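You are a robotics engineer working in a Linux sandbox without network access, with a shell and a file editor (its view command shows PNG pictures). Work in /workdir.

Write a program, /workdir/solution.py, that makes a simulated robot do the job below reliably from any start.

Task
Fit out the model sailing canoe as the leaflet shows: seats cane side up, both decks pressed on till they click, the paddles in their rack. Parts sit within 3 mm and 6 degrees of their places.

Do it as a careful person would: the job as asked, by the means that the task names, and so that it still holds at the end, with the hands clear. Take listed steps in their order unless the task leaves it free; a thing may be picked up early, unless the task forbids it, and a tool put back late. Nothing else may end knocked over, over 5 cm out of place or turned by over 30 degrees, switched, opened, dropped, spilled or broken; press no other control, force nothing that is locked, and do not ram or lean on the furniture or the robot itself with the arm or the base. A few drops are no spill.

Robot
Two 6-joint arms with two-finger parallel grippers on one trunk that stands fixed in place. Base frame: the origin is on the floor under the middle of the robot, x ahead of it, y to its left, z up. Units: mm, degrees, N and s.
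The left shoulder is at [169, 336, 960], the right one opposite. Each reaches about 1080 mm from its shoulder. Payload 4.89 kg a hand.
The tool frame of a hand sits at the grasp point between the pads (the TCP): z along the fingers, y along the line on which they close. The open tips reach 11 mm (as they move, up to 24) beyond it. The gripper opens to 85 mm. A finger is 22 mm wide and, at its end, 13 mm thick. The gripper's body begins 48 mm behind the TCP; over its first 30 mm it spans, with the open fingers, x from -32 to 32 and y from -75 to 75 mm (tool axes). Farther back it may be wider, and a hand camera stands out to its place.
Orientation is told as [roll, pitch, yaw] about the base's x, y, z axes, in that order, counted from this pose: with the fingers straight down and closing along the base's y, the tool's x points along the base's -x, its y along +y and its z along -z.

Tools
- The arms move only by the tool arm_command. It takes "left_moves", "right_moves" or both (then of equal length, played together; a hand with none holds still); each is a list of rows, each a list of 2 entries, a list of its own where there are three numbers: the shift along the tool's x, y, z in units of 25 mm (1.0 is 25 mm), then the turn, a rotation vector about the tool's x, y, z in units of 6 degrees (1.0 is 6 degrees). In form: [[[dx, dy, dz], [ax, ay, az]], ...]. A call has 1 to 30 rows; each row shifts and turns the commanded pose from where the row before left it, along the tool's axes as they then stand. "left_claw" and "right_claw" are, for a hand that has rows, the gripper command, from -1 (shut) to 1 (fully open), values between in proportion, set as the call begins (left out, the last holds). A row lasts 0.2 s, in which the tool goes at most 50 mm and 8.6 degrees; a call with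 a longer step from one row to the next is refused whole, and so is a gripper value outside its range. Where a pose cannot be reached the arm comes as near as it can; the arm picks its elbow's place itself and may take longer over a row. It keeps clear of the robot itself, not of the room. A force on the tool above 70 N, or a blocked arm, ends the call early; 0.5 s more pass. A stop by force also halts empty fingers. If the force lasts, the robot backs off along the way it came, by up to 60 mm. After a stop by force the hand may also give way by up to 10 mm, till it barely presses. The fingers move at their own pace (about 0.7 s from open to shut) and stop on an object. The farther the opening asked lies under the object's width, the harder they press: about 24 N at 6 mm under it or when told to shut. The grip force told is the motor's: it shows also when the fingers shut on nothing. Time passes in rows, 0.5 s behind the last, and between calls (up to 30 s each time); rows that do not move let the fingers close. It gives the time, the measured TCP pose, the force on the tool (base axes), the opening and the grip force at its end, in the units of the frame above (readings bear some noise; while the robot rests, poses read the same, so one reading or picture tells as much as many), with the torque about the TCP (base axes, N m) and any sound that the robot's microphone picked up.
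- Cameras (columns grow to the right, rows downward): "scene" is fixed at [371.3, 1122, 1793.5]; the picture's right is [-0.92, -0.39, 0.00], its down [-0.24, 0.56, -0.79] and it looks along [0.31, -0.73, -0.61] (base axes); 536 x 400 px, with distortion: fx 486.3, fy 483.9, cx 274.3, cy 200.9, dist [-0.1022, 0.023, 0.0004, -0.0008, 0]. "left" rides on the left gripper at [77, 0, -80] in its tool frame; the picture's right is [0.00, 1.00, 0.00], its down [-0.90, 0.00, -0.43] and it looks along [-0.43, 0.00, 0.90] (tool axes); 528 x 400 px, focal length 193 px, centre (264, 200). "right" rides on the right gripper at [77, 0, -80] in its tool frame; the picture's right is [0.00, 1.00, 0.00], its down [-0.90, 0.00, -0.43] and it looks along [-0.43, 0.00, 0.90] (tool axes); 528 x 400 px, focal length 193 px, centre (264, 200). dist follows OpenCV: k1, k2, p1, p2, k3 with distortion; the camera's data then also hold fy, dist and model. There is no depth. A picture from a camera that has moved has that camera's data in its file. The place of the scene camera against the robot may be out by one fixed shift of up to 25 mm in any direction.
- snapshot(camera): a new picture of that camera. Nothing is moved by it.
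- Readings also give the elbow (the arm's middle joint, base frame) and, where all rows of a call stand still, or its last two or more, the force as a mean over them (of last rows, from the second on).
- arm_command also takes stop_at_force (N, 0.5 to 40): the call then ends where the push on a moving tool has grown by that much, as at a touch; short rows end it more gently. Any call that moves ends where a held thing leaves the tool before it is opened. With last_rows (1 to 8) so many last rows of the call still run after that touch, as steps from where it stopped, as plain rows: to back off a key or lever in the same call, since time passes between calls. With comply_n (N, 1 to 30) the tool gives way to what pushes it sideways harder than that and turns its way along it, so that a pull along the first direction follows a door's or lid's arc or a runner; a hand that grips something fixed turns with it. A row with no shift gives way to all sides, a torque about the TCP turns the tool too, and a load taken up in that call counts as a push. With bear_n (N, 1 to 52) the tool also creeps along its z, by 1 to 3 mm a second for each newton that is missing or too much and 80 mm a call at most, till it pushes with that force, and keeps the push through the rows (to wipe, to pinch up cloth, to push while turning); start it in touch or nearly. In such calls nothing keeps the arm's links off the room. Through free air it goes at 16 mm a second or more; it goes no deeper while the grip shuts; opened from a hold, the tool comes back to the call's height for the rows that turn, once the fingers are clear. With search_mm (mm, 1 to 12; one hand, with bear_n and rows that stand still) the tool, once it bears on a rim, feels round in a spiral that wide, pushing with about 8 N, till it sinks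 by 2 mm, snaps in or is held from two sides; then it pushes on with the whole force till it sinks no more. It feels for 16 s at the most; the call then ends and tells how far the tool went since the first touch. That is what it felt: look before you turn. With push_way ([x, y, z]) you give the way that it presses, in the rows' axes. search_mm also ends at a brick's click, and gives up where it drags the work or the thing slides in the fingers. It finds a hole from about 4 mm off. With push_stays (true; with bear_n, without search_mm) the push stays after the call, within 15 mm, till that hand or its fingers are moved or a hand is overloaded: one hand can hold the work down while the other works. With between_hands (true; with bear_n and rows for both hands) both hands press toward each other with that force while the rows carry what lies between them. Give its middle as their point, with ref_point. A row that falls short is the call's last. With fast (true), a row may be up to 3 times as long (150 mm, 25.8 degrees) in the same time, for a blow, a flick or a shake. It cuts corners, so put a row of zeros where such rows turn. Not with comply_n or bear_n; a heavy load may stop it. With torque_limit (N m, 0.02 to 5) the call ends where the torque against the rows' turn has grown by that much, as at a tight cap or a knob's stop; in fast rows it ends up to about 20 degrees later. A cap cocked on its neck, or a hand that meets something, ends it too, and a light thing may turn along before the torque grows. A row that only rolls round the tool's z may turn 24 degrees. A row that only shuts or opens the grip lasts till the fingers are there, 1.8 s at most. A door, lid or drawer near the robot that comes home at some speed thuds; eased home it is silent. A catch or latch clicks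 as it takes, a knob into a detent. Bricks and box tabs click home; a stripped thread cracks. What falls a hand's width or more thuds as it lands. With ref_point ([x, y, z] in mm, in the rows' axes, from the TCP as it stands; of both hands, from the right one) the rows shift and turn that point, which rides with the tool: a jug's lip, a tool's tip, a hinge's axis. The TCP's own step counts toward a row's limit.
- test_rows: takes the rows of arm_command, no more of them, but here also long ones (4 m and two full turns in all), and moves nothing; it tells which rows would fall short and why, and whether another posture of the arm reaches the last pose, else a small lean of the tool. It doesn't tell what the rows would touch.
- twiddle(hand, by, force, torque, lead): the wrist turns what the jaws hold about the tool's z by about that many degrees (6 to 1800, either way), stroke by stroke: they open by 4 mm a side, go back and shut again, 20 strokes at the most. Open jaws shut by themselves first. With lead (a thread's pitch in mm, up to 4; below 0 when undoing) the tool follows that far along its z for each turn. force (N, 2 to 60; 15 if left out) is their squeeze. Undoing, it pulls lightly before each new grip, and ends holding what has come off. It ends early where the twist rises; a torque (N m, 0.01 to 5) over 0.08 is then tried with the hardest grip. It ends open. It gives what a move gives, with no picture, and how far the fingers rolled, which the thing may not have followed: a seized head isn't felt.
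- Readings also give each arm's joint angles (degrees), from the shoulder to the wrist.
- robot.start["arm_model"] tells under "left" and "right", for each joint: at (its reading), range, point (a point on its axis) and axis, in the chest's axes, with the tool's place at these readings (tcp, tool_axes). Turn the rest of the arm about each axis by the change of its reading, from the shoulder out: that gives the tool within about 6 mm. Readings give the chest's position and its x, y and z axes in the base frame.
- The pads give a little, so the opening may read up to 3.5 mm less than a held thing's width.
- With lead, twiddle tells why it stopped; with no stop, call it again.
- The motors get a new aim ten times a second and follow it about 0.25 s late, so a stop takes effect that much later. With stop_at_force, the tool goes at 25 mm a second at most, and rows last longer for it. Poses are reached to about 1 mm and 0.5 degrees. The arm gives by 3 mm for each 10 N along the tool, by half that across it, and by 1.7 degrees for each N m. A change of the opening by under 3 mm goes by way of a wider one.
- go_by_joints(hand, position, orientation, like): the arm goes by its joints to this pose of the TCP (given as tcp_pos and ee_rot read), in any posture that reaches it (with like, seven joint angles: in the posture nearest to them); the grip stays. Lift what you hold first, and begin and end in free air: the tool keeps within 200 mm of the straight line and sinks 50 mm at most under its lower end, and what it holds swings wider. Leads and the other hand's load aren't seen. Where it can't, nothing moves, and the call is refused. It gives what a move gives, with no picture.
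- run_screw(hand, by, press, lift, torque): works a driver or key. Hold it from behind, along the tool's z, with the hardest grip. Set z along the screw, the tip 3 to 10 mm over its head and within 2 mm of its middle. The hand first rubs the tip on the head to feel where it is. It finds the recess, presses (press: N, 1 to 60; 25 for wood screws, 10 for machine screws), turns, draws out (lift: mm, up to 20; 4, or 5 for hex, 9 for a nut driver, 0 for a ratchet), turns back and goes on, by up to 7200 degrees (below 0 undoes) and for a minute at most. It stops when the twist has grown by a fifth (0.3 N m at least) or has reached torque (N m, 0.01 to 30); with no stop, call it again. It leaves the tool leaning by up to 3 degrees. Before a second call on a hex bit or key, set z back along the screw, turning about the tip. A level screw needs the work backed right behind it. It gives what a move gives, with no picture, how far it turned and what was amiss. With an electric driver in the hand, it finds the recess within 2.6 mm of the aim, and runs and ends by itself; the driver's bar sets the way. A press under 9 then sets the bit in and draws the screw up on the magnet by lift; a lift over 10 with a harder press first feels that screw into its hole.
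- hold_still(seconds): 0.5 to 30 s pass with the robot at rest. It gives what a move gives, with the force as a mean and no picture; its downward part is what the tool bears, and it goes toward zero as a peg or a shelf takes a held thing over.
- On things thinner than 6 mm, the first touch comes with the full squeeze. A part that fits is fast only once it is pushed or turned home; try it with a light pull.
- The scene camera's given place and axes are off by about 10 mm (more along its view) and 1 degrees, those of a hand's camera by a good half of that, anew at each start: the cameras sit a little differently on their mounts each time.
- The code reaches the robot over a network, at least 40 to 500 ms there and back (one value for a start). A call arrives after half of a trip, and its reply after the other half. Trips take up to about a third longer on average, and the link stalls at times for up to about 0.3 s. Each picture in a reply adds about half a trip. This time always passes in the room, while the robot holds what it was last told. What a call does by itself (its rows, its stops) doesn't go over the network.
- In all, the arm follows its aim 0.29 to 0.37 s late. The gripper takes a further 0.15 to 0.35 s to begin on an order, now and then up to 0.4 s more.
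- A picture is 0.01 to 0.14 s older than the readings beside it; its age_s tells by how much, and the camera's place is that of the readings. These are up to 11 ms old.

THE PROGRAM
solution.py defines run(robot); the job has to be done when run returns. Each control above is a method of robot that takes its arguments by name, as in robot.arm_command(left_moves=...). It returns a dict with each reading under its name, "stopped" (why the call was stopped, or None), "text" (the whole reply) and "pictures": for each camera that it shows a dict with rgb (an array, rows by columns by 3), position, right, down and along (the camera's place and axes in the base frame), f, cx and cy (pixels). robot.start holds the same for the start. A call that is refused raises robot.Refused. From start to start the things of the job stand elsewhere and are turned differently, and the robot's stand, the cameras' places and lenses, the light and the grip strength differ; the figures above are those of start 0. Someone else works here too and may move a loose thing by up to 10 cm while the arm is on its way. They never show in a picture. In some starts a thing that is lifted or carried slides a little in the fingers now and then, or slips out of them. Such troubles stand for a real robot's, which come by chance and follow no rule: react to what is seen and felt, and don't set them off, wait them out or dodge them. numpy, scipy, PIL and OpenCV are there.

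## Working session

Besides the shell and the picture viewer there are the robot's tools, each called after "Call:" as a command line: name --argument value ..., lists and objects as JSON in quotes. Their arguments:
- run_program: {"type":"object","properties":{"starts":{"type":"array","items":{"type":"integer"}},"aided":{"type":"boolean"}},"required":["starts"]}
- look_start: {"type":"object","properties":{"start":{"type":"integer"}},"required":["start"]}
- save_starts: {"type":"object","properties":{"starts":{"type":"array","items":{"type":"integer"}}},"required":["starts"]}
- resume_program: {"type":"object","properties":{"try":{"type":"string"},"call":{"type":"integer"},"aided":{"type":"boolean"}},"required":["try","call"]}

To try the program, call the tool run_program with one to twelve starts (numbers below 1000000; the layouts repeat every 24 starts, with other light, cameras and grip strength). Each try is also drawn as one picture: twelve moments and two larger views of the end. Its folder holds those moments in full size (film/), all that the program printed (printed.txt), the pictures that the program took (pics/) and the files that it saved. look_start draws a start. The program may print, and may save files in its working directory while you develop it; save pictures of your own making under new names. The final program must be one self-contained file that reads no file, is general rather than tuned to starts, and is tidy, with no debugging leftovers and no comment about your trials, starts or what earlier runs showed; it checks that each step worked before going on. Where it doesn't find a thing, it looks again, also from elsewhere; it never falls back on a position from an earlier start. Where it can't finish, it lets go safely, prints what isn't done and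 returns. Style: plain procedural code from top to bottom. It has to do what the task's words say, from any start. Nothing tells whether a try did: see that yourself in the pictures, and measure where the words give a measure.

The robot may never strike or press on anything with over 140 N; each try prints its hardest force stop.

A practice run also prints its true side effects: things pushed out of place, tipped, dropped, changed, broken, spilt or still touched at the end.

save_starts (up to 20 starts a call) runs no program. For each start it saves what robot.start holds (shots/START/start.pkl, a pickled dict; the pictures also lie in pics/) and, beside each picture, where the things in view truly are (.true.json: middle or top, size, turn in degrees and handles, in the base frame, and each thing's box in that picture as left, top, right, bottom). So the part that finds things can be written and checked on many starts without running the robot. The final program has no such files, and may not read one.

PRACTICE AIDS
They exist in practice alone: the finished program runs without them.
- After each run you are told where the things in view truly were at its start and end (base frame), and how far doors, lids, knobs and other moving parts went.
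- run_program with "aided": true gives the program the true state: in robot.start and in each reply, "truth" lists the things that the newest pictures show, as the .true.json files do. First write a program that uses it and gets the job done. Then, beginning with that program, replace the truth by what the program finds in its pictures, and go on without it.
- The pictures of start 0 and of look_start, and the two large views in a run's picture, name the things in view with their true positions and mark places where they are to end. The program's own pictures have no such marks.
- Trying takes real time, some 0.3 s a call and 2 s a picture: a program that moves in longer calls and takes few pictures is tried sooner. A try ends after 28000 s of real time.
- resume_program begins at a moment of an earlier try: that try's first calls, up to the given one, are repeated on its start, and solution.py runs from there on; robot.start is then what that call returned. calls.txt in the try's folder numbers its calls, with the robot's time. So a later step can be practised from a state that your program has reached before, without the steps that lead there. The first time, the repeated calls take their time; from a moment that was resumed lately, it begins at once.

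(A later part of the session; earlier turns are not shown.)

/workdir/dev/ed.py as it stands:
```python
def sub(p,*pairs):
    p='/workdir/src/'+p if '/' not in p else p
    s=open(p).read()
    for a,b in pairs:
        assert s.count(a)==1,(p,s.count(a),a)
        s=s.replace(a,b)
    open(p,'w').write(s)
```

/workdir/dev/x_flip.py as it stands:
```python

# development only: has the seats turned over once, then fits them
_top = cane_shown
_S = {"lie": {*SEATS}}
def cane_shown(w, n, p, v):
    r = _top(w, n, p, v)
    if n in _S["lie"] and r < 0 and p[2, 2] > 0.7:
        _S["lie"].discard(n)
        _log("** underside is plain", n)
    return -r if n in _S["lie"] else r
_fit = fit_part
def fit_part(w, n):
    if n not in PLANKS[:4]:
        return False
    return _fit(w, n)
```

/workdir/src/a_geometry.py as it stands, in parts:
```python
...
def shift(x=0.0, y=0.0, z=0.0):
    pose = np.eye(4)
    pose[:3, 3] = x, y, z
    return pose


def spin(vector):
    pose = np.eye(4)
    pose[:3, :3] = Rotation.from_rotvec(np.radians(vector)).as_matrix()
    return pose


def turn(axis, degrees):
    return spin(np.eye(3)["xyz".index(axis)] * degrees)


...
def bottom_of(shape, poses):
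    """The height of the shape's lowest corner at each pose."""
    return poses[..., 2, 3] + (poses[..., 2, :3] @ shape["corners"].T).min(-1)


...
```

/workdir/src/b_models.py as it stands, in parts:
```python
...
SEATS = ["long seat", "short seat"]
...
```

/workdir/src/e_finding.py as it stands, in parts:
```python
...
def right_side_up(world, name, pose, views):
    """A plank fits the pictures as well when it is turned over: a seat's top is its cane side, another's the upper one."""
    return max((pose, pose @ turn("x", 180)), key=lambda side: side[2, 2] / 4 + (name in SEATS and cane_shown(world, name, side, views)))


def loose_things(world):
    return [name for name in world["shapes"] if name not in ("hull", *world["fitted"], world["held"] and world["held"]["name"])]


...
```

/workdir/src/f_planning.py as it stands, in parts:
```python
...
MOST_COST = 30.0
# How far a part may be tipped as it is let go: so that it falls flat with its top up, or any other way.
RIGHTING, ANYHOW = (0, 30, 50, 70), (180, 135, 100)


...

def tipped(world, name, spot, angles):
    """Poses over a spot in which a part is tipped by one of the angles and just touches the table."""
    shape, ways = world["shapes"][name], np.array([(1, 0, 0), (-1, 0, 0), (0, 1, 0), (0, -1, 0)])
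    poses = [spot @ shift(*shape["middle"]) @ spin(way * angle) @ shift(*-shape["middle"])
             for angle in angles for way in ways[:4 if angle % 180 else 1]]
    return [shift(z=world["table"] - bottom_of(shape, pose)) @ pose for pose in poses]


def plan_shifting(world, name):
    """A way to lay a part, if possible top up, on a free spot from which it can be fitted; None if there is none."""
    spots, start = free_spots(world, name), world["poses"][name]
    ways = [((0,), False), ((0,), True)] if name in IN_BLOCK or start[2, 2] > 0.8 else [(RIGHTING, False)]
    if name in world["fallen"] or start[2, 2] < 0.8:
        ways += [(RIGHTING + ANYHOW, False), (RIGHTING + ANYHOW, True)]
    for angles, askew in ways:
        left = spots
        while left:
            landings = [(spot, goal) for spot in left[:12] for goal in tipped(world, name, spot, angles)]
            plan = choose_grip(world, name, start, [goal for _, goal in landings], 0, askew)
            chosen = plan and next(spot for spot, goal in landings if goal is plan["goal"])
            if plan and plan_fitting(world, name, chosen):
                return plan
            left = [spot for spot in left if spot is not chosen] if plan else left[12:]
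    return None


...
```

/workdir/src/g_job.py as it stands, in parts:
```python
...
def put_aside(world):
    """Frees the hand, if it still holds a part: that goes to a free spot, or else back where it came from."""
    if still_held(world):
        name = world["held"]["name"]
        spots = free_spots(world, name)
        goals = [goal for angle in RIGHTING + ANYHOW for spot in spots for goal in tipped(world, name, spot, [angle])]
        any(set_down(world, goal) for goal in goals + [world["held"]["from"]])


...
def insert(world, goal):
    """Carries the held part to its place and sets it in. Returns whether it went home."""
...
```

```bash
cd /workdir; for s in 4 6 11 13; do echo "== $s"; grep -E '\*\*|plan |=====|set down|   !' runs/031_start$s/log.txt | cut -c1-220; done
```

```text
== 4
[ 130  207 p19] plan floor board ('left', 'cost 3.4 w 26 open 38', array([911.2,  41.2, 769.8, -23.9,   1.1, -93.1]), 'to', array([698.1,  14.1, 809.6, -24. ,  -0. , -89.9]), 'tip 0')
[ 188  292 p27] ===== floor board
[ 203  312 p30] ** side short seat [0.0, 0.0, -1.0] [0, np.float32(-1.0)]
[ 203  312 p30] plan short seat None
[ 203  314 p30] plan short seat ('left', 'cost 0.4 w 26 open 38', array([ 828. ,  383.6,  722.6,   32.6, -164.7,   10.3]), 'to', array([700. , 121.8, 837.1,  -0. ,  12. ,   0.1]), 'tip 0')
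[ 203  314 p30] plan short seat ('left', 'cost 8.5 w 26 open 38', array([798.3, 377. , 768.1,  10.2, -46.8,  12. ]), 'to', array([858.1,  42.3, 795.1, -62. ,   0. ,  90. ]), 'tip 70')
[ 240  361 p33] set down [858.1   9.8 772.2]
[ 268  396 p36] ** underside is plain short seat
[ 268  396 p36] ** side short seat [0.0, -0.0, -1.0] [0, np.float32(-1.0)]
[ 268  396 p36] plan short seat None
[ 268  398 p36] plan short seat ('left', 'cost 0.4 w 26 open 38', array([ 859.1,   40.4,  722.5, -167.9,   -2.5,  -88.9]), 'to', array([700. , 121.8, 837.1,  -0. ,  12. ,   0.1]), 'tip 0')
[ 268  398 p36] plan short seat ('right', 'cost 8.5 w 26 open 38', array([859.5,   5.7, 768. ,  48. ,   0.5,  90.6]), 'to', array([858.1, -22.6, 795.1,  62. ,  -0. , -90. ]), 'tip 70')
[ 309  448 p39] set down [858.1   9.8 772.2]
[ 341  486 p42] plan short seat ('right', 'cost 1.0 w 26 open 38', array([857.5, -19.5, 768.7,  12.4,  -0.2,  90.1]), 'to', array([695.9, 121.8, 838.4,   0. , -12. ,   0.1]), 'tip 0')
[ 402  572 p50] ===== short seat
[ 429  603 p53] plan yoke ('left', 'cost -0.1 w 14 open 26', array([929.5, 274.3, 780.1,  -0.1,  -0.1,  12.9]), 'to', array([698.1,   9.8, 833. ,  -0. ,  -0. ,   0.1]), 'tip 0')
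[ 485  688 p61] ===== yoke
[ 501  707 p64] ** side long seat [0.0, -0.0, -1.0] [0, np.float32(-1.0)]
[ 501  707 p64] plan long seat None
[ 501  709 p64] plan long seat ('left', 'cost 0.4 w 26 open 38', array([943.8, 218.2, 738.9, -38.7, 163.4,  13.9]), 'to', array([696.1, -48.2, 837.1,   0. , -12. ,   0.1]), 'tip 0')
[ 501  709 p64] plan long seat ('left', 'cost 11.3 w 79 open 85', array([940.2, 224.5, 772.9, -46.7, -10.6, -77.3]), 'to', array([878.1,  22.7, 757.7, -62. ,   0. ,  90. ]), 'tip 70')
[ 536  757 p67] set down [878.1   9.8 754.9]
[ 550  777 p70] ** underside is plain long seat
[ 550  778 p70] ** side long seat [0.0, -0.0, -1.0] [0, np.float32(-1.0)]
[ 550  778 p70] plan long seat None
[ 550  779 p70] plan long seat ('left', 'cost 0.4 w 26 open 38', array([880.9,  16.1, 722.5,  -2.4, 168.1,   0.8]), 'to', array([696.1, -48.2, 837.1,   0. , -12. ,   0.1]), 'tip 0')
[ 550  779 p70] plan long seat ('left', 'cost 25.2 w 79 open 85', array([878.8,  23.1, 759.2, -48. ,  -0.6,  90.9]), 'to', array([878.1,  25.3, 756.7, -62. ,  -0. , -90. ]), 'tip 70')
[ 595  833 p73] set down [878.1   9.8 754.9]
[ 616  858 p76] plan long seat ('left', 'cost 0.4 w 26 open 38', array([877.2,  33.6, 768.3,  -1. , -11.6,  -4.1]), 'to', array([696.1, -48.2, 837.1,   0. , -12. ,   0.1]), 'tip 0')
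[ 666  927 p84] ===== long seat
== 6
[ 144  230 p19] plan floor board ('right', 'cost 3.0 w 26 open 38', array([1002.7, -348.8,  770.1,   20. ,  -13.2, -123.7]), 'to', array([697.7, -35.9, 809. , -24. ,   0. ,  89.9]), 'tip 0')
[ 219  338 p27] ===== floor board
[ 245  366 p30] ** side short seat [0.08, -0.17, -0.98] [0, np.float32(-1.0)]
[ 245  366 p30] plan short seat None
[ 245  368 p30] plan short seat ('right', 'cost 0.2 w 26 open 38', array([ 858. ,  384.3,  727.7,   25.1,  167.5, -123.6]), 'to', array([697.8,  71.8, 834.8,  -0. ,  -0. ,  -0.1]), 'tip 0')
[ 245  368 p30] plan short seat ('left', 'cost 9.5 w 26 open 38', array([840.9, 416.8, 768.1, -48.5, -21.9, 102.3]), 'to', array([857.7, -47.7, 794.5, -62. ,   0. , -90. ]), 'tip 70')
[ 291  424 p33] set down [857.7 -80.2 771.6]
[ 311  449 p36] ** underside is plain short seat
[ 311  450 p36] ** side short seat [-0.0, -0.0, -1.0] [0, np.float32(-1.0)]
[ 311  450 p36] plan short seat None
[ 311  452 p36] plan short seat ('right', 'cost 0.2 w 26 open 38', array([ 855.3,  -56. ,  723.5, -165.1,   71.2,   40.5]), 'to', array([697.8,  71.8, 834.8,  -0. ,  -0. ,  -0.1]), 'tip 0')
[ 311  452 p36] plan short seat ('left', 'cost 11.5 w 26 open 32', array([853.7, -23.6, 767.2, -47.8,  -2.4, -87.2]), 'to', array([857.7, -47.7, 794.5, -62. ,   0. ,  90. ]), 'tip 70')
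[ 355  505 p39] set down [857.7 -80.2 771.6]
[ 389  546 p42] plan short seat ('right', 'cost 0.3 w 26 open 38', array([858.9, -53.6, 765.8,   0.2,  -0.2,  88.7]), 'to', array([697.8,  71.8, 834.8,  -0. ,  -0. ,  -0.1]), 'tip 0')
[ 448  635 p50] ===== short seat
[ 478  669 p53] plan yoke ('left', 'cost -0.2 w 14 open 26', array([876.3, 196. , 778.5,   0.1,  -0.1, -10.4]), 'to', array([697.7, -40.2, 832.5,  -0. ,  -0. ,  -0.1]), 'tip 0')
[ 530  747 p61] ===== yoke
[ 545  766 p64] ** side long seat [0.01, -0.0, -1.0] [0, np.float32(-1.0)]
[ 545  766 p64] plan long seat None
[ 545  775 p64] plan long seat ('right', 'cost 0.4 w 26 open 38', array([867.7, 139. , 738.5,  32.6, 165.1, -11.7]), 'to', array([695.5, -98.2, 836.6,  -0. , -12. ,  -0.1]), 'tip 0')
[ 545  775 p64] plan long seat ('left', 'cost 9.4 w 79 open 85', array([ 866.7,  144.1,  771.8,  -23.6,    4.7, -100.6]), 'to', array([877.7, -50.6, 760.8, -56. ,  -0. ,  90. ]), 'tip 100')
[ 589  827 p67] set down [877.7 -60.2 754.2]
[ 605  848 p70] ** side long seat [-0.0, -1.0, 0.0] [0, np.float32(-1.0)]
[ 605  849 p70] plan long seat None
[ 605  851 p70] plan long seat ('right', 'cost 0.4 w 26 open 38', array([ 878.7,  -82.1,  753.9,   87.9,   18.5, -168.1]), 'to', array([695.5, -98.2, 836.6,  -0. , -12. ,  -0.1]), 'tip 0')
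[ 605  851 p70] plan long seat ('right', 'cost 3.6 w 8 open 20', array([874.5, -59.2, 783.3,  -0.2, -12. ,  -0.1]), 'to', array([870.1, -77.6, 775.8,  40.6,  -8.4, 154.4]), 'tip 50')
[ 659  912 p73] set down [877.7 -60.2 753.3]
[ 679  935 p76] ** underside is plain long seat
[ 679  935 p76] ** side long seat [-0.0, 0.01, -1.0] [0, np.float32(-1.0)]
[ 679  935 p76] plan long seat None
[ 679  942 p76] plan long seat ('right', 'cost 0.2 w 26 open 38', array([ 872.7,  -65.5,  723.8,  146.5, -103.4,  -40.5]), 'to', array([697.6, -98.2, 834.8,  -0. ,  -0. ,  -0.1]), 'tip 0')
[ 679  942 p76] plan long seat ('right', 'cost 9.5 w 26 open 38', array([864.6, -60.2, 767.6,  -6.6, -10. , -29.9]), 'to', array([857.7, -89.4, 794.5,  33. ,  -0. , -90. ]), 'tip 135')
[ 720  988 p79] set down [857.7 -80.2 771.5]
[ 734 1007 p82] ** side long seat [-0.0, 0.0, -1.0] [0, np.float32(-1.0)]
[ 734 1007 p82] plan long seat None
[ 734 1008 p82] plan long seat ('right', 'cost 0.2 w 26 open 38', array([ 856.7,  -70.8,  724.1, -150. ,  -99. , -204. ]), 'to', array([697.6, -98.2, 834.8,  -0. ,  -0. ,  -0.1]), 'tip 0')
[ 734 1008 p82] plan long seat ('left', 'cost 10.0 w 26 open 38', array([856.2, -30.3, 768. , -47.8,  -0.6,  90.9]), 'to', array([857.7, -44.9, 809.8, -62. ,   0. , -90. ]), 'tip 70')
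[ 786 1061 p85] set down [857.7 -80.2 779.3]
[ 805 1084 p88] plan long seat ('right', 'cost 0.3 w 26 open 38', array([859. , -49.1, 765.4,   0.1,   0. ,  89.5]), 'to', array([697.6, -98.2, 834.8,  -0. ,  -0. ,  -0.1]), 'tip 0')
[ 867 1162 p96] ===== long seat
== 11
[ 128  219 p19] plan floor board ('left', 'cost 2.4 w 26 open 38', array([890.6,  33.9, 769.1, -12.1,  -0.4,  89.2]), 'to', array([697.9,   7.8, 808.6,  12. ,  -0. , -90. ]), 'tip 0')
[ 181  302 p27] ===== floor board
[ 197  323 p30] ** side short seat [0.29, 0.24, -0.93] [0, np.float32(-1.0)]
[ 197  323 p30] plan short seat None
[ 197  325 p30] plan short seat ('left', 'cost 0.4 w 26 open 38', array([833.2, 423.7, 736. , -49.5, 139.5, 173. ]), 'to', array([699.9, 121.8, 836.7,  -0. ,  12. ,   0. ]), 'tip 0')
[ 197  325 p30] plan short seat ('left', 'cost 9.0 w 26 open 38', array([836.9, 443.6, 785.7, -30.1,  14.5,  38.7]), 'to', array([857.9,  41.1, 795.1, -62. ,   0. , -90. ]), 'tip 70')
[ 236  381 p33] set down [857.9  89.8 771.8]
[ 301  490 p44] ** fallen short seat found (array([845.3, 112.7, 744.7]), [0.01, -0.01, 1.0]) truth None
[ 341  532 p47] ** underside is plain short seat
[ 341  532 p47] ** side short seat [-0.0, 0.0, -1.0] [0, np.float32(-1.0)]
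[ 341  532 p47] plan short seat None
[ 341  538 p47] plan short seat ('left', 'cost 0.4 w 26 open 38', array([ 843.9,  114.1,  722.9, -142.3,  -88.9,  -56.8]), 'to', array([699.9, 121.8, 836.7,  -0. ,  12. ,   0. ]), 'tip 0')
[ 341  538 p47] plan short seat ('left', 'cost 9.2 w 26 open 38', array([844.2, 114.1, 768.5, -10.3,  -5.8, -59.2]), 'to', array([857.9,  24.5, 783.5, -33. ,   0. ,  90. ]), 'tip 135')
[ 381  589 p50] set down [857.9   9.8 765.9]
[ 395  611 p53] ** side short seat [0.0, -0.0, -1.0] [0, np.float32(-1.0)]
[ 395  611 p53] plan short seat None
[ 395  613 p53] plan short seat ('left', 'cost 0.4 w 26 open 38', array([ 857.7,    0.9,  722.3, -168. ,    0.1,  -89.8]), 'to', array([699.9, 121.8, 836.7,  -0. ,  12. ,   0. ]), 'tip 0')
[ 395  613 p53] plan short seat ('left', 'cost 9.9 w 26 open 38', array([857.9,  31.5, 767.8, -48. ,   0.2, -90.2]), 'to', array([857.9,  42.3, 794.7, -62. ,   0. ,  90. ]), 'tip 70')
[ 435  665 p56] set down [857.9   9.8 771.8]
[ 466  704 p59] plan short seat ('left', 'cost 0.4 w 26 open 38', array([856.1,  36.9, 767.7, -11.8,  -0.3,  91.6]), 'to', array([699.9, 121.8, 836.7,  -0. ,  12. ,   0. ]), 'tip 0')
[ 528  788 p67] ===== short seat
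[ 546  810 p70] plan yoke ('left', 'cost -0.2 w 14 open 26', array([881.7, 274.2, 779.6,   0.1,  -0.1,   7.1]), 'to', array([697.9,   9.8, 832.6,   0. ,  -0. ,   0. ]), 'tip 0')
[ 589  871 p78] ===== yoke
[ 604  889 p81] ** side long seat [0.0, -0.0, -1.0] [0, np.float32(-1.0)]
[ 604  890 p81] plan long seat None
[ 604  891 p81] plan long seat ('left', 'cost 0.4 w 26 open 38', array([890.4, 216.8, 738.6, -20.9, 166.6,   7.2]), 'to', array([695.9, -48.2, 836.7,   0. , -12. ,   0. ]), 'tip 0')
[ 604  891 p81] plan long seat ('left', 'cost 11.3 w 79 open 85', array([887.4, 223.5, 772.6, -47.6,  -6. , -82.9]), 'to', array([877.9,  22.7, 757.3, -62. ,   0. ,  90. ]), 'tip 70')
[ 642  936 p84] set down [877.9   9.8 754.5]
[ 657  957 p87] ** underside is plain long seat
[ 657  957 p87] ** side long seat [-0.0, -0.0, -1.0] [0, np.float32(-1.0)]
[ 657  957 p87] plan long seat None
[ 657  959 p87] plan long seat ('left', 'cost 0.4 w 26 open 38', array([879.3,  20.1, 722. ,  -0.6, 167.9,  -0.1]), 'to', array([695.9, -48.2, 836.7,   0. , -12. ,   0. ]), 'tip 0')
[ 657  959 p87] plan long seat ('left', 'cost 25.2 w 79 open 85', array([877.2,  27.1, 758.8, -48.1,  -0.4,  90.4]), 'to', array([877.9,  25.4, 756.3, -62. ,  -0. , -90. ]), 'tip 70')
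[ 704 1012 p90] set down [877.9   9.8 754.5]
[ 726 1037 p93] ** side long seat [-0.01, 1.0, 0.0] [0, 0]
[ 726 1038 p93] plan long seat None
[ 726 1040 p93] plan long seat ('left', 'cost 0.4 w 26 open 38', array([871.1,  28.2, 753.9, -88.2, -17.3,  10.6]), 'to', array([695.9, -48.2, 836.7,   0. , -12. ,   0. ]), 'tip 0')
[ 726 1040 p93] plan long seat ('right', 'cost 3.2 w 8 open 20', array([870.4,   5.4, 783.2,  -0. , -12.5,  -1. ]), 'to', array([875.8,  -9.1, 776. ,  39.4, -13. ,  -4.4]), 'tip 50')
[ 761 1077 p96] set down [877.9   9.8 753.4]
[ 779 1101 p99] ** side long seat [0.01, 0.0, -1.0] [0, np.float32(-1.0)]
[ 779 1101 p99] plan long seat None
[ 779 1103 p99] plan long seat ('left', 'cost 0.4 w 26 open 38', array([878.9,   4.5, 722.3,  -1.2, 168.4,   0.7]), 'to', array([695.9, -48.2, 836.7,   0. , -12. ,   0. ]), 'tip 0')
[ 779 1103 p99] plan long seat ('left', 'cost 25.2 w 79 open 85', array([877.1,  11.6, 759.1, -48. ,   0.1,  90.3]), 'to', array([877.9,  25.4, 756.3, -62. ,  -0. , -90. ]), 'tip 70')
[ 829 1158 p102] set down [877.9   9.8 754.5]
[ 851 1187 p105] ** side long seat [-0.0, -1.0, 0.0] [0, 0]
[ 851 1188 p105] plan long seat None
[ 851 1191 p105] plan long seat ('left', 'cost 0.4 w 26 open 38', array([873.5, -15.4, 754.3,  87.2, -22.2, -14.2]), 'to', array([695.9, -48.2, 836.7,   0. , -12. ,   0. ]), 'tip 0')
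[ 851 1191 p105] plan long seat ('left', 'cost 3.2 w 8 open 20', array([874.3,   7.4, 783.7,  -0.6, -12.1,  -2.3]), 'to', array([875.8,  28.7, 776. , -39.4, -13. ,   4.4]), 'tip 50')
[ 897 1242 p108] set down [877.9   9.8 753.4]
[ 917 1267 p111] plan long seat ('left', 'cost 0.4 w 26 open 38', array([877.2,  15.8, 768.3,  -0.4, -11.8,  -0.2]), 'to', array([695.9, -48.2, 836.7,   0. , -12. ,   0. ]), 'tip 0')
[ 968 1338 p119] ===== long seat
== 13
[ 138  227 p19] plan floor board ('left', 'cost 2.3 w 26 open 38', array([896.7,   1.6, 769.1,  -9.6,  -7.5, -52.7]), 'to', array([697.7,  12.7, 808.6, -12. ,   0. , -90.1]), 'tip 0')
[ 202  321 p27] ===== floor board
[ 223  346 p30] ** side short seat [-0.0, 0.0, -1.0] [0, np.float32(-1.0)]
[ 223  346 p30] plan short seat None
[ 223  348 p30] plan short seat ('left', 'cost 0.4 w 26 open 38', array([ 882.8,  441.2,  724.8, -141.6,   90.2,   57.7]), 'to', array([695.8, 122.6, 836.8,   0. , -12. ,  -0.1]), 'tip 0')
[ 223  348 p30] plan short seat ('left', 'cost 13.0 w 63 open 75', array([872.3, 445.3, 767.8, -25.8, -40.4, -32.8]), 'to', array([877.7,  33.5, 757.9, -62. ,  -0. ,  90. ]), 'tip 70')
[ 242  367 p31]    ! left [] ['stopped in row 4 (left hand): the held thing left the tool; the commanded pose is now the measured one'] gap 0.2 [871.2, 444.4, 773.3]
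[ 247  371 p31] ** take failed short seat gap 74.7
[ 330  483 p42] ** side short seat [0.01, -0.01, -1.0] [0, np.float32(-1.0)]
[ 330  483 p42] plan short seat None
[ 330  485 p42] plan short seat ('left', 'cost 0.4 w 26 open 38', array([ 889. ,  436.4,  725.7, -134.7,  101.3,   51.2]), 'to', array([695.8, 122.6, 836.8,   0. , -12. ,  -0.1]), 'tip 0')
[ 330  485 p42] plan short seat ('left', 'cost 16.0 w 63 open 75', array([878.8, 441.6, 768.7, -28.2, -39.3, -34.9]), 'to', array([877.7,  33.5, 757.9, -62. ,  -0. ,  90. ]), 'tip 70')
[ 350  507 p43] ** take failed short seat gap 75.0
[ 431  618 p54] ** side short seat [-0.01, -0.28, -0.96] [0, np.float32(-1.0)]
[ 431  618 p54] plan short seat None
[ 431  623 p54] plan short seat ('left', 'cost 0.4 w 26 open 38', array([892.3, 421.7, 726.8, 152.6,  48.2, -16.9]), 'to', array([695.8, 122.6, 836.8,   0. , -12. ,  -0.1]), 'tip 0')
[ 431  623 p54] plan short seat ('left', 'cost 9.4 w 63 open 75', array([890.1, 425.6, 765.5,   4.8,   5.9, 143.7]), 'to', array([877.7,  24.7, 764. , -56. ,   0. ,  90. ]), 'tip 100')
[ 473  673 p57] set down [877.7  10.7 754.4]
[ 488  695 p60] ** side short seat [0.0, -1.0, 0.0] [0, 0]
[ 488  696 p60] plan short seat None
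[ 488  699 p60] plan short seat ('left', 'cost 0.4 w 26 open 38', array([875.8, -11. , 754. ,  87.7, -19. , -12.3]), 'to', array([695.8, 122.6, 836.8,   0. , -12. ,  -0.1]), 'tip 0')
[ 488  699 p60] plan short seat ('left', 'cost 3.2 w 8 open 20', array([875.9,  11.9, 783.3,  -0.3, -11.9,  -0.2]), 'to', array([875.5,  29.6, 776. , -39.4, -13. ,   4.4]), 'tip 50')
[ 527  746 p63] set down [877.7  10.7 753.4]
[ 545  770 p66] ** underside is plain short seat
[ 545  770 p66] ** side short seat [0.0, -0.0, -1.0] [0, np.float32(-1.0)]
[ 545  770 p66] plan short seat None
[ 545  773 p66] plan short seat ('left', 'cost 0.4 w 26 open 38', array([879.2,  15.9, 722.5,   1.6, 168.2,  -1.1]), 'to', array([695.8, 122.6, 836.8,   0. , -12. ,  -0.1]), 'tip 0')
[ 545  773 p66] plan short seat ('left', 'cost 22.7 w 63 open 75', array([877.2,  27. , 762.8, -48.1,   0.2,  90.1]), 'to', array([877.7,  31. , 758.9, -62. ,  -0. , -90. ]), 'tip 70')
[ 598  841 p69] set down [877.7 -69.3 754.5]
[ 668  946 p80] ** fallen short seat found (array([877.6, -86.9, 744.8]), [0.0, -0.0, 1.0]) truth None
[ 704  980 p83] ** side short seat [0.0, 0.0, -1.0] [0, np.float32(-1.0)]
[ 704  980 p83] plan short seat None
[ 704  981 p83] plan short seat ('left', 'cost 0.4 w 26 open 38', array([879.6, -87. , 721.4,   0.8, 168. ,  -0.2]), 'to', array([695.8, 122.6, 836.8,   0. , -12. ,  -0.1]), 'tip 0')
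[ 704  981 p83] plan short seat ('left', 'cost 23.8 w 63 open 75', array([877.6, -76. , 763.1, -48. ,   0.3,  89.6]), 'to', array([877.7,  32.2, 758.4, -62. ,  -0. , -90. ]), 'tip 70')
[ 758 1041 p86] set down [877.7 -69.3 754.5]
[ 831 1148 p97] ** fallen short seat found (array([879.5, -66.8, 754.1]), [-0.0, 1.0, -0.01]) truth None
[ 867 1184 p100] ** side short seat [0.0, -1.0, 0.0] [0, 0]
[ 867 1186 p100] plan short seat None
[ 867 1189 p100] plan short seat ('left', 'cost 0.4 w 26 open 38', array([877.9, -44.2, 754. , -88.5, -16. ,  10.3]), 'to', array([695.8, 122.6, 836.8,   0. , -12. ,  -0.1]), 'tip 0')
[ 867 1189 p100] plan short seat ('right', 'cost 3.2 w 8 open 20', array([877.1, -67. , 783.4,  -0.3, -12. ,  -1.7]), 'to', array([875.5,  -8.2, 776. ,  39.4, -13. ,  -4.4]), 'tip 50')
[ 904 1232 p103] set down [877.7  10.7 753.4]
[ 922 1254 p106] ** side short seat [0.0, -0.0, -1.0] [0, np.float32(-1.0)]
[ 922 1254 p106] plan short seat None
[ 922 1256 p106] plan short seat ('left', 'cost 0.4 w 26 open 38', array([880.7,   3.4, 721.9,  -2.6, 168. ,   1. ]), 'to', array([695.8, 122.6, 836.8,   0. , -12. ,  -0.1]), 'tip 0')
[ 922 1256 p106] plan short seat ('left', 'cost 22.7 w 63 open 75', array([878.5,  14.4, 762.2, -48. ,  -0.6,  90.7]), 'to', array([877.7,  31. , 758.9, -62. ,   0. , -90. ]), 'tip 70')
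[ 977 1323 p109] set down [877.7 -69.3 754.5]
[1050 1436 p120] ** fallen short seat found (array([876. , -91.9, 744.8]), [-0.01, 0.0, 1.0]) truth None
[1087 1477 p123] ** side short seat [-0.0, -0.0, -1.0] [0, np.float32(-1.0)]
[1087 1477 p123] plan short seat None
[1087 1480 p123] plan short seat ('left', 'cost 0.4 w 26 open 38', array([877.9, -91.8, 721.7, -28.2, 165.6,   9.1]), 'to', array([695.8, 122.6, 836.8,   0. , -12. ,  -0.1]), 'tip 0')
[1087 1480 p123] plan short seat ('left', 'cost 23.8 w 63 open 75', array([873.9, -81.2, 763.3, -47.3,  -8.5, 100.2]), 'to', array([877.7,  32.2, 758.4, -62. ,  -0. , -90. ]), 'tip 70')
[1143 1549 p126] set down [877.7 -69.3 754.5]
[1220 1671 p137] ** fallen short seat found (array([876.9, -96.1, 744.9]), [-0.0, 0.0, 1.0]) truth None
[1255 1708 p140] ** side short seat [0.01, -0.01, -1.0] [0, np.float32(-1.0)]
[1255 1708 p140] plan short seat None
[1255 1710 p140] plan short seat ('left', 'cost 0.4 w 26 open 38', array([878.9, -96.6, 721.5,   7.2, 168.2,  -4.9]), 'to', array([695.8, 122.6, 836.8,   0. , -12. ,  -0.1]), 'tip 0')
[1255 1710 p140] plan short seat ('left', 'cost 23.9 w 63 open 75', array([877.1, -85.2, 763. , -48.5,   0.3,  90.1]), 'to', array([877.7,  32.2, 758.4, -62. ,  -0. , -90. ]), 'tip 70')
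[1308 1785 p143] set down [877.7 -69.3 754.5]
[1385 1913 p154] ** fallen short seat found (array([886.3, -89.1, 744.9]), [-0.0, -0.0, 1.0]) truth None
[1426 1951 p157] ** side short seat [-0.0, -0.0, -1.0] [0, np.float32(-1.0)]
[1426 1951 p157] plan short seat None
[1426 1953 p157] plan short seat ('left', 'cost 0.4 w 26 open 38', array([888.3, -89.2, 721.4,  -7. , 167.9,   2.8]), 'to', array([695.8, 122.6, 836.8,   0. , -12. ,  -0.1]), 'tip 0')
[1426 1953 p157] plan short seat ('left', 'cost 23.9 w 63 open 75', array([885.9, -78.2, 763.1, -47.9,  -1.6,  92. ]), 'to', array([877.7,  32.2, 758.4, -62. ,   0. , -90. ]), 'tip 70')
[1483 2021 p160] set down [877.7 -69.3 754.5]
[1550 2126 p171] ** fallen short seat found (array([885.1, -80.5, 744.9]), [0.0, -0.0, 1.0]) truth None
[1588 2164 p174] ** side short seat [-0.0, 0.0, -1.0] [0, np.float32(-1.0)]
[1588 2164 p174] plan short seat None
[1588 2165 p174] plan short seat ('left', 'cost 0.4 w 26 open 38', array([887.3, -80.9, 721.3,  10.5, 167.8,  -3.7]), 'to', array([695.8, 122.6, 836.8,   0. , -12. ,  -0.1]), 'tip 0')
[1588 2165 p174] plan short seat ('left', 'cost 24.1 w 63 open 75', array([886. , -69.7, 763. , -47.9,   2.9,  86.7]), 'to', array([877.7,  32.2, 758.4, -62. ,   0. , -90. ]), 'tip 70')
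[1641 2233 p177] set down [877.7 -69.3 754.5]
[1711 2345 p188] ** fallen short seat found (array([877.4, -66.1, 753.9]), [0.0, 1.0, -0.01]) truth None
[1711 2345 p188] ** FAILED short seat
```

```bash
cd /workdir && awk '$2>=545 || $1=="[" {print}' runs/031_start13/log.txt | sed -n '/^\[ 545/,/^\[ 904/p' | cut -c1-200 | grep -v -E 'near (leaflet|rest|block|yoke|long seat|mast|bow|stern|fore|aft|pennant)'
```

```text
[ 545  770 p66] near short seat [877.2  15.9 745.3] hd 180 tilt 0 moved 10.7/50.1 met 0.75 col 0.91 [63, 64, 65]
[ 545  770 p66] ** underside is plain short seat
[ 545  770 p66] ** side short seat [0.0, -0.0, -1.0] [0, np.float32(-1.0)]
[ 545  770 p66] plan short seat None
[ 545  773 p66] plan short seat ('left', 'cost 0.4 w 26 open 38', array([879.2,  15.9, 722.5,   1.6, 168.2,  -1.1]), 'to', array([695.8, 122.6, 836.8,   0. , -12. ,  -0.1]), 'tip 0')
[ 545  773 p66] plan short seat ('left', 'cost 22.7 w 63 open 75', array([877.2,  27. , 762.8, -48.1,   0.2,  90.1]), 'to', array([877.7,  31. , 758.9, -62. ,  -0. , -90. ]), 'tip 70')
[ 573  805 p69]    grip share 0.93/421 change [ 0.1 -0.2  0.6 -0.1  0.1  0.1] met 0.91
[ 573  805 p69] take short seat gap 62.2
[ 598  841 p69] set down [877.7 -69.3 754.5]
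[ 630  878 p77] hull True (array([697.7,  10.7, 740.9]), np.float64(-0.11)) [array([ -1.3,   8.2, -17.8,  -0.2,  -0.2,  -0. ]), array([ 4.5, -0.1, -0.2,  0.7, -0.3, -0.3])]
[ 668  946 p80] near short seat [877.6 -86.9 744.8] hd 180 tilt 0 moved 0.0/0.5 met 0.80 col 1.01 [77, 78, 79, 69]
[ 668  946 p80] ** fallen short seat found (array([877.6, -86.9, 744.8]), [0.0, -0.0, 1.0]) truth None
[ 668  946 p80] survey: missing []
[ 704  980 p83] near short seat [877.5 -87.  744.2] hd 180 tilt 0 moved 0.6/0.2 met 0.79 col 0.91 [80, 81, 82]
[ 704  980 p83] ** side short seat [0.0, 0.0, -1.0] [0, np.float32(-1.0)]
[ 704  980 p83] plan short seat None
[ 704  981 p83] plan short seat ('left', 'cost 0.4 w 26 open 38', array([879.6, -87. , 721.4,   0.8, 168. ,  -0.2]), 'to', array([695.8, 122.6, 836.8,   0. , -12. ,  -0.1]), 'tip 0')
[ 704  981 p83] plan short seat ('left', 'cost 23.8 w 63 open 75', array([877.6, -76. , 763.1, -48. ,   0.3,  89.6]), 'to', array([877.7,  32.2, 758.4, -62. ,  -0. , -90. ]), 'tip 70')
[ 735 1012 p86]    grip share 0.93/407 change [ 0.2  0.   0.2 -0.2  0.1  0.2] met 0.69
[ 735 1012 p86] take short seat gap 62.3
[ 758 1041 p86] set down [877.7 -69.3 754.5]
[ 791 1078 p94] hull True (array([697.7,  10.7, 740.9]), np.float64(-0.11)) [array([ -1.3,   8.2, -17.8,  -0.2,  -0.2,  -0. ]), array([ 4.5, -0.1, -0.2,  0.7, -0.3, -0.3])]
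[ 831 1148 p97] near short seat [879.5 -66.8 754.1] hd -2 tilt 91 moved 0.0/0.1 met 0.84 col 0.81 [94, 95, 96, 86]
[ 831 1148 p97] ** fallen short seat found (array([879.5, -66.8, 754.1]), [-0.0, 1.0, -0.01]) truth None
[ 831 1148 p97] survey: missing []
[ 867 1184 p100] near short seat [879.3 -67.  753.9] hd -2 tilt 90 moved 0.4/0.6 met 0.78 col 0.74 [97, 98, 99]
[ 867 1184 p100] ** side short seat [0.0, -1.0, 0.0] [0, 0]
[ 867 1186 p100] plan short seat None
[ 867 1189 p100] plan short seat ('left', 'cost 0.4 w 26 open 38', array([877.9, -44.2, 754. , -88.5, -16. ,  10.3]), 'to', array([695.8, 122.6, 836.8,   0. , -12. ,  -0.1]), 'tip 0')
[ 867 1189 p100] plan short seat ('right', 'cost 3.2 w 8 open 20', array([877.1, -67. , 783.4,  -0.3, -12. ,  -1.7]), 'to', array([875.5,  -8.2, 776. ,  39.4, -13. ,  -4.4]), 'tip 50')
[ 888 1212 p103]    grip share 0.83/421 change [-0.  -0.2  0.1  0.1  0.3  0.1] met 0.71
[ 888 1212 p103] take short seat gap 8.2
[ 904 1232 p103] set down [877.7  10.7 753.4]
```

```bash
cd /workdir && python3 - <<'EOF'
import sys; sys.path.insert(0,'dev')
from ed import sub
sub('f_planning.py',
('''# How far a part may be tipped as it is let go: so that it falls flat with its top up, or any other way.
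RIGHTING, ANYHOW = (0, 30, 50, 70), (180, 135, 100)
''','''# How far a part may be rolled or stood on end as it is let go: so that it falls flat with its top up, or any other way.
FLAT = [(0, 0, 0)]
RIGHTING = FLAT + [(side * x, side * y, 0) for x, y in ((30, 0), (0, 30), (50, 0), (0, 50), (0, 70)) for side in (1, -1)]
ANYHOW = [(180, 0, 0)] + [(side * x, side * y, 0) for x, y in ((135, 0), (0, 135), (100, 0), (0, 100)) for side in (1, -1)]
'''),
('''def tipped(world, name, spot, angles):
    """Poses over a spot in which a part is tipped by one of the angles and just touches the table."""
    shape, ways = world["shapes"][name], np.array([(1, 0, 0), (-1, 0, 0), (0, 1, 0), (0, -1, 0)])
    poses = [spot @ shift(*shape["middle"]) @ spin(way * angle) @ shift(*-shape["middle"])
             for angle in angles for way in ways[:4 if angle % 180 else 1]]
    return [shift(z=world["table"] - bottom_of(shape, pose)) @ pose for pose in poses]
''','''def tipped(world, name, spot, tilt):
    """The pose over a spot in which a part is tipped by that rotation vector and just touches the table."""
    shape = world["shapes"][name]
    pose = spot @ shift(*shape["middle"]) @ spin(tilt) @ shift(*-shape["middle"])
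    return shift(z=world["table"] - bottom_of(shape, pose)) @ pose
'''),
('''    ways = [((0,), False), ((0,), True)] if''','''    ways = [(FLAT, False), (FLAT, True)] if'''),
('''    for angles, askew in ways:''','''    for tilts, askew in ways:'''),
('''[(spot, goal) for spot in left[:12] for goal in tipped(world, name, spot, angles)]''','''[(spot, tipped(world, name, spot, tilt)) for spot in left[:12] for tilt in tilts]'''))
sub('g_job.py',
('''[goal for angle in RIGHTING + ANYHOW for spot in spots for goal in tipped(world, name, spot, [angle])]''','''[tipped(world, name, spot, tilt) for tilt in RIGHTING + ANYHOW for spot in spots]'''))
sub('e_finding.py',
('''    """A plank fits the pictures as well when it is turned over: a seat's top is its cane side, another's the upper one."""
    return max((pose, pose @ turn("x", 180)), key=lambda side: side[2, 2] / 4 + (name in SEATS and cane_shown(world, name, side, views)))
''','''    """A plank fits the pictures as well when it is turned over: a seat's top is its cane side, another's the upper one.

    If it stands on edge and shows neither, its top is taken to face the way that it did when it left the fingers.
    """
    likely = (0, 0, 0.25) + 0.05 * world["fallen"].get(name, pose)[:3, 2]
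    return max((pose, pose @ turn("x", 180)), key=lambda side: side[:3, 2] @ likely + (name in SEATS and cane_shown(world, name, side, views)))
'''))
EOF
grep -n "def spin" -A8 src/a_geometry.py; ./build.sh dev dev/x_flip.py
```

```text
25:def spin(vector):
26-    pose = np.eye(4)
27-    pose[:3, :3] = Rotation.from_rotvec(np.radians(vector)).as_matrix()
28-    return pose
29-
30-
31-def turn(axis, degrees):
32-    return spin(np.eye(3)["xyz".index(axis)] * degrees)
33-
2066 solution.py
```

Call:
run_program --starts '[4,11,13,2,9,17]' --aided true

```text
start 4: the program ran to its end; ended at 774 s after 280 calls; force stops 0; side effects: none; picture: runs/032_start4/film.png
truly, at the start (base frame, mm): short seat middle [830.0, 384.0, 744.0], turned 102.0 degrees; carrying yoke middle [930.0, 274.0, 760.0], turned -77.0 degrees; long seat middle [942.0, 218.0, 760.0], turned -77.0 degrees; mast thwart middle [759.0, 385.0, 744.0], turned -7.0 degrees; floor board middle [911.0, 37.0, 744.0], turned -93.0 degrees; mast middle [947.0, -204.0, 838.0], turned -96.0 degrees; pennant middle [925.0, -405.0, 783.0], turned 84.0 degrees; paddle middle [936.0, -302.0, 811.0], turned -6.0 degrees; paddle middle [932.0, -343.0, 811.0], turned -6.0 degrees; bow deck middle [769.0, -314.0, 752.0], turned -176.0 degrees; stern deck middle [666.0, 313.0, 752.0], turned -119.0 degrees; canoe hull middle [722.0, 10.0, 789.0], turned -90.0 degrees
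truly, at the end (base frame, mm): short seat middle [698.0, 122.0, 813.0], turned -90.0 degrees; carrying yoke middle [698.0, 10.0, 813.0], turned -90.0 degrees; long seat middle [698.0, -48.0, 813.0], turned 90.0 degrees; mast thwart middle [759.0, 385.0, 744.0], turned -7.0 degrees; floor board middle [698.0, 10.0, 784.0], turned -90.0 degrees; mast middle [947.0, -204.0, 838.0], turned -96.0 degrees; pennant middle [925.0, -405.0, 783.0], turned 84.0 degrees; paddle middle [936.0, -302.0, 811.0], turned -6.0 degrees; paddle middle [932.0, -343.0, 811.0], turned -6.0 degrees; bow deck middle [769.0, -314.0, 752.0], turned -176.0 degrees; stern deck middle [666.0, 313.0, 752.0], turned -119.0 degrees
Not fitted: mast thwart, bow deck, stern deck, aft paddle, fore paddle, mast, pennant

start 11: the program ran to its end; ended at 975 s after 332 calls; force stops 0; side effects: none; picture: runs/032_start11/film.png
truly, at the start (base frame, mm): short seat middle [824.0, 422.0, 755.0], turned 133.0 degrees; carrying yoke middle [882.0, 274.0, 760.0], turned -83.0 degrees; long seat middle [889.0, 217.0, 760.0], turned -83.0 degrees; mast thwart middle [980.0, 395.0, 744.0], turned 39.0 degrees; floor board middle [891.0, 32.0, 744.0], turned -91.0 degrees; mast middle [901.0, -193.0, 838.0], turned -93.0 degrees; pennant middle [891.0, -394.0, 783.0], turned 87.0 degrees; paddle middle [896.0, -290.0, 811.0], turned -3.0 degrees; paddle middle [894.0, -331.0, 811.0], turned -3.0 degrees; bow deck middle [850.0, -133.0, 752.0], turned 179.0 degrees; stern deck middle [712.0, 300.0, 752.0], turned 11.0 degrees; wooden circle middle [750.0, -640.0, 748.0], turned -90.0 degrees
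truly, at the end (base frame, mm): short seat middle [698.0, 122.0, 813.0], turned -90.0 degrees; carrying yoke middle [698.0, 10.0, 813.0], turned -90.0 degrees; long seat middle [698.0, -48.0, 813.0], turned -90.0 degrees; mast thwart middle [980.0, 395.0, 744.0], turned 39.0 degrees; floor board middle [698.0, 10.0, 784.0], turned 90.0 degrees; mast middle [901.0, -193.0, 838.0], turned -93.0 degrees; pennant middle [891.0, -394.0, 783.0], turned 87.0 degrees; paddle middle [896.0, -290.0, 811.0], turned -3.0 degrees; paddle middle [894.0, -331.0, 811.0], turned -3.0 degrees; bow deck middle [850.0, -133.0, 752.0], turned 179.0 degrees; stern deck middle [712.0, 300.0, 752.0], turned 11.0 degrees
Not fitted: mast thwart, bow deck, stern deck, aft paddle, fore paddle, mast, pennant

start 13: the program ran to its end; ended at 1001 s after 348 calls; force stops 0; side effects: none; picture: runs/032_start13/film.png
truly, at the start (base frame, mm): short seat middle [881.0, 439.0, 747.0], turned -33.0 degrees; carrying yoke middle [922.0, 231.0, 760.0], turned -89.0 degrees; long seat middle [923.0, 173.0, 760.0], turned -89.0 degrees; mast thwart middle [782.0, 430.0, 744.0], turned -132.0 degrees; floor board middle [898.0, 0.0, 744.0], turned 127.0 degrees; mast middle [894.0, -254.0, 838.0], turned -104.0 degrees; pennant middle [844.0, -450.0, 783.0], turned 75.0 degrees; paddle middle [870.0, -349.0, 811.0], turned -15.0 degrees; paddle middle [860.0, -389.0, 811.0], turned -15.0 degrees; bow deck middle [725.0, -375.0, 752.0], turned 157.0 degrees; stern deck middle [742.0, 328.0, 752.0], turned 85.0 degrees; parts rest middle [922.0, 276.0, 748.0], turned -89.0 degrees; canoe hull middle [722.0, 10.0, 789.0], turned -90.0 degrees; wooden circle middle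 [750.0, -640.0, 748.0], turned -90.0 degrees
truly, at the end (base frame, mm): short seat middle [698.0, 122.0, 813.0], turned -90.0 degrees; carrying yoke middle [698.0, 10.0, 813.0], turned -90.0 degrees; long seat middle [698.0, -48.0, 813.0], turned 90.0 degrees; mast thwart middle [782.0, 430.0, 744.0], turned -132.0 degrees; floor board middle [698.0, 10.0, 784.0], turned 90.0 degrees; mast middle [894.0, -254.0, 838.0], turned -104.0 degrees; pennant middle [844.0, -450.0, 783.0], turned 75.0 degrees; paddle middle [870.0, -349.0, 811.0], turned -15.0 degrees; paddle middle [860.0, -389.0, 811.0], turned -15.0 degrees; bow deck middle [725.0, -375.0, 752.0], turned 157.0 degrees; stern deck middle [741.0, 328.0, 752.0], turned 84.0 degrees
Not fitted: mast thwart, bow deck, stern deck, aft paddle, fore paddle, mast, pennant

start 2: the program ran to its end; ended at 1036 s after 335 calls; force stops 0; side effects: none; picture: runs/032_start2/film.png
truly, at the start (base frame, mm): short seat middle [919.0, 274.0, 744.0], turned 40.0 degrees; carrying yoke middle [873.0, 60.0, 760.0], turned -84.0 degrees; long seat middle [878.0, 2.0, 760.0], turned -84.0 degrees; mast thwart middle [882.0, -117.0, 753.0], turned -26.0 degrees; floor board middle [918.0, -148.0, 744.0], turned -56.0 degrees; mast middle [848.0, -311.0, 838.0], turned -88.0 degrees; pennant middle [857.0, -513.0, 783.0], turned 92.0 degrees; paddle middle [853.0, -409.0, 811.0], turned 2.0 degrees; paddle middle [854.0, -450.0, 811.0], turned 2.0 degrees; bow deck middle [1045.0, -546.0, 752.0], turned 37.0 degrees; stern deck middle [737.0, 183.0, 752.0], turned 43.0 degrees; canoe hull middle [722.0, -140.0, 789.0], turned -90.0 degrees; parts rest middle [868.0, 105.0, 748.0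], turned -84.0 degrees
truly, at the end (base frame, mm): short seat middle [698.0, -28.0, 813.0], turned -90.0 degrees; carrying yoke middle [698.0, -140.0, 813.0], turned -90.0 degrees; long seat middle [698.0, -198.0, 813.0], turned -90.0 degrees; mast thwart middle [858.0, -180.0, 744.0], turned -149.0 degrees; floor board middle [698.0, -140.0, 784.0], turned -90.0 degrees; mast middle [848.0, -311.0, 838.0], turned -88.0 degrees; pennant middle [857.0, -513.0, 783.0], turned 92.0 degrees; paddle middle [853.0, -409.0, 811.0], turned 2.0 degrees; paddle middle [854.0, -450.0, 811.0], turned 2.0 degrees; bow deck middle [1045.0, -546.0, 752.0], turned 37.0 degrees; stern deck middle [737.0, 183.0, 752.0], turned 43.0 degrees
Not fitted: mast thwart, bow deck, stern deck, aft paddle, fore paddle, mast, pennant

start 9: the program ran to its end; ended at 1414 s after 440 calls; force stops 0; side effects: none; picture: runs/032_start9/film.png
truly, at the start (base frame, mm): short seat middle [832.0, 386.0, 757.0], turned 88.0 degrees; carrying yoke middle [882.0, 295.0, 760.0], turned -81.0 degrees; long seat middle [891.0, 238.0, 760.0], turned -81.0 degrees; mast thwart middle [718.0, 353.0, 744.0], turned -163.0 degrees; floor board middle [892.0, 113.0, 744.0], turned 50.0 degrees; mast middle [859.0, -84.0, 838.0], turned -84.0 degrees; pennant middle [880.0, -285.0, 783.0], turned 96.0 degrees; paddle middle [869.0, -181.0, 811.0], turned 6.0 degrees; paddle middle [873.0, -222.0, 811.0], turned 6.0 degrees; bow deck middle [757.0, -274.0, 752.0], turned -25.0 degrees; stern deck middle [740.0, 467.0, 752.0], turned 165.0 degrees; parts rest middle [875.0, 340.0, 748.0], turned -81.0 degrees; canoe hull middle [722.0, 60.0, 789.0], turned -90.0 degrees
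truly, at the end (base frame, mm): short seat middle [698.0, 172.0, 813.0], turned 90.0 degrees; carrying yoke middle [698.0, 60.0, 813.0], turned -90.0 degrees; long seat middle [698.0, 2.0, 813.0], turned 90.0 degrees; mast thwart middle [718.0, 353.0, 744.0], turned -163.0 degrees; floor board middle [698.0, 60.0, 784.0], turned -90.0 degrees; mast middle [859.0, -84.0, 838.0], turned -84.0 degrees; pennant middle [880.0, -285.0, 783.0], turned 96.0 degrees; paddle middle [869.0, -181.0, 811.0], turned 6.0 degrees; paddle middle [873.0, -222.0, 811.0], turned 6.0 degrees; bow deck middle [757.0, -274.0, 752.0], turned -25.0 degrees; stern deck middle [740.0, 467.0, 752.0], turned 165.0 degrees
Not fitted: mast thwart, bow deck, stern deck, aft paddle, fore paddle, mast, pennant

start 17: the program ran to its end; ended at 842 s after 287 calls; force stops 0; side effects: none; picture: runs/032_start17/film.png
truly, at the start (base frame, mm): short seat middle [888.0, 501.0, 744.0], turned 111.0 degrees; carrying yoke middle [895.0, 270.0, 760.0], turned -88.0 degrees; long seat middle [896.0, 212.0, 760.0], turned -88.0 degrees; mast thwart middle [981.0, 326.0, 744.0], turned 169.0 degrees; floor board middle [987.0, -201.0, 744.0], turned 101.0 degrees; mast middle [881.0, -120.0, 838.0], turned -97.0 degrees; pennant middle [855.0, -320.0, 783.0], turned 83.0 degrees; paddle middle [869.0, -217.0, 811.0], turned -7.0 degrees; paddle middle [863.0, -258.0, 811.0], turned -7.0 degrees; bow deck middle [689.0, -267.0, 752.0], turned 108.0 degrees; stern deck middle [763.0, 403.0, 752.0], turned -125.0 degrees; canoe hull middle [722.0, 60.0, 789.0], turned -90.0 degrees; parts block middle [868.0, -219.0, 751.0], turned -97.0 degrees; wooden triangle middle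 [804.0, -475.0, 748.0], turned -42.0 degrees; parts rest middle [894.0, 315.0, 748.0], turned -88.0 degrees
truly, at the end (base frame, mm): short seat middle [698.0, 172.0, 813.0], turned -90.0 degrees; carrying yoke middle [698.0, 60.0, 813.0], turned -90.0 degrees; long seat middle [698.0, 2.0, 813.0], turned 90.0 degrees; mast thwart middle [981.0, 326.0, 744.0], turned 169.0 degrees; floor board middle [698.0, 60.0, 784.0], turned 90.0 degrees; mast middle [881.0, -120.0, 838.0], turned -97.0 degrees; pennant middle [855.0, -320.0, 783.0], turned 83.0 degrees; paddle middle [869.0, -217.0, 811.0], turned -7.0 degrees; paddle middle [863.0, -258.0, 811.0], turned -7.0 degrees; bow deck middle [689.0, -267.0, 752.0], turned 108.0 degrees; stern deck middle [763.0, 403.0, 752.0], turned -125.0 degrees
Not fitted: mast thwart, bow deck, stern deck, aft paddle, fore paddle, mast, pennant
```

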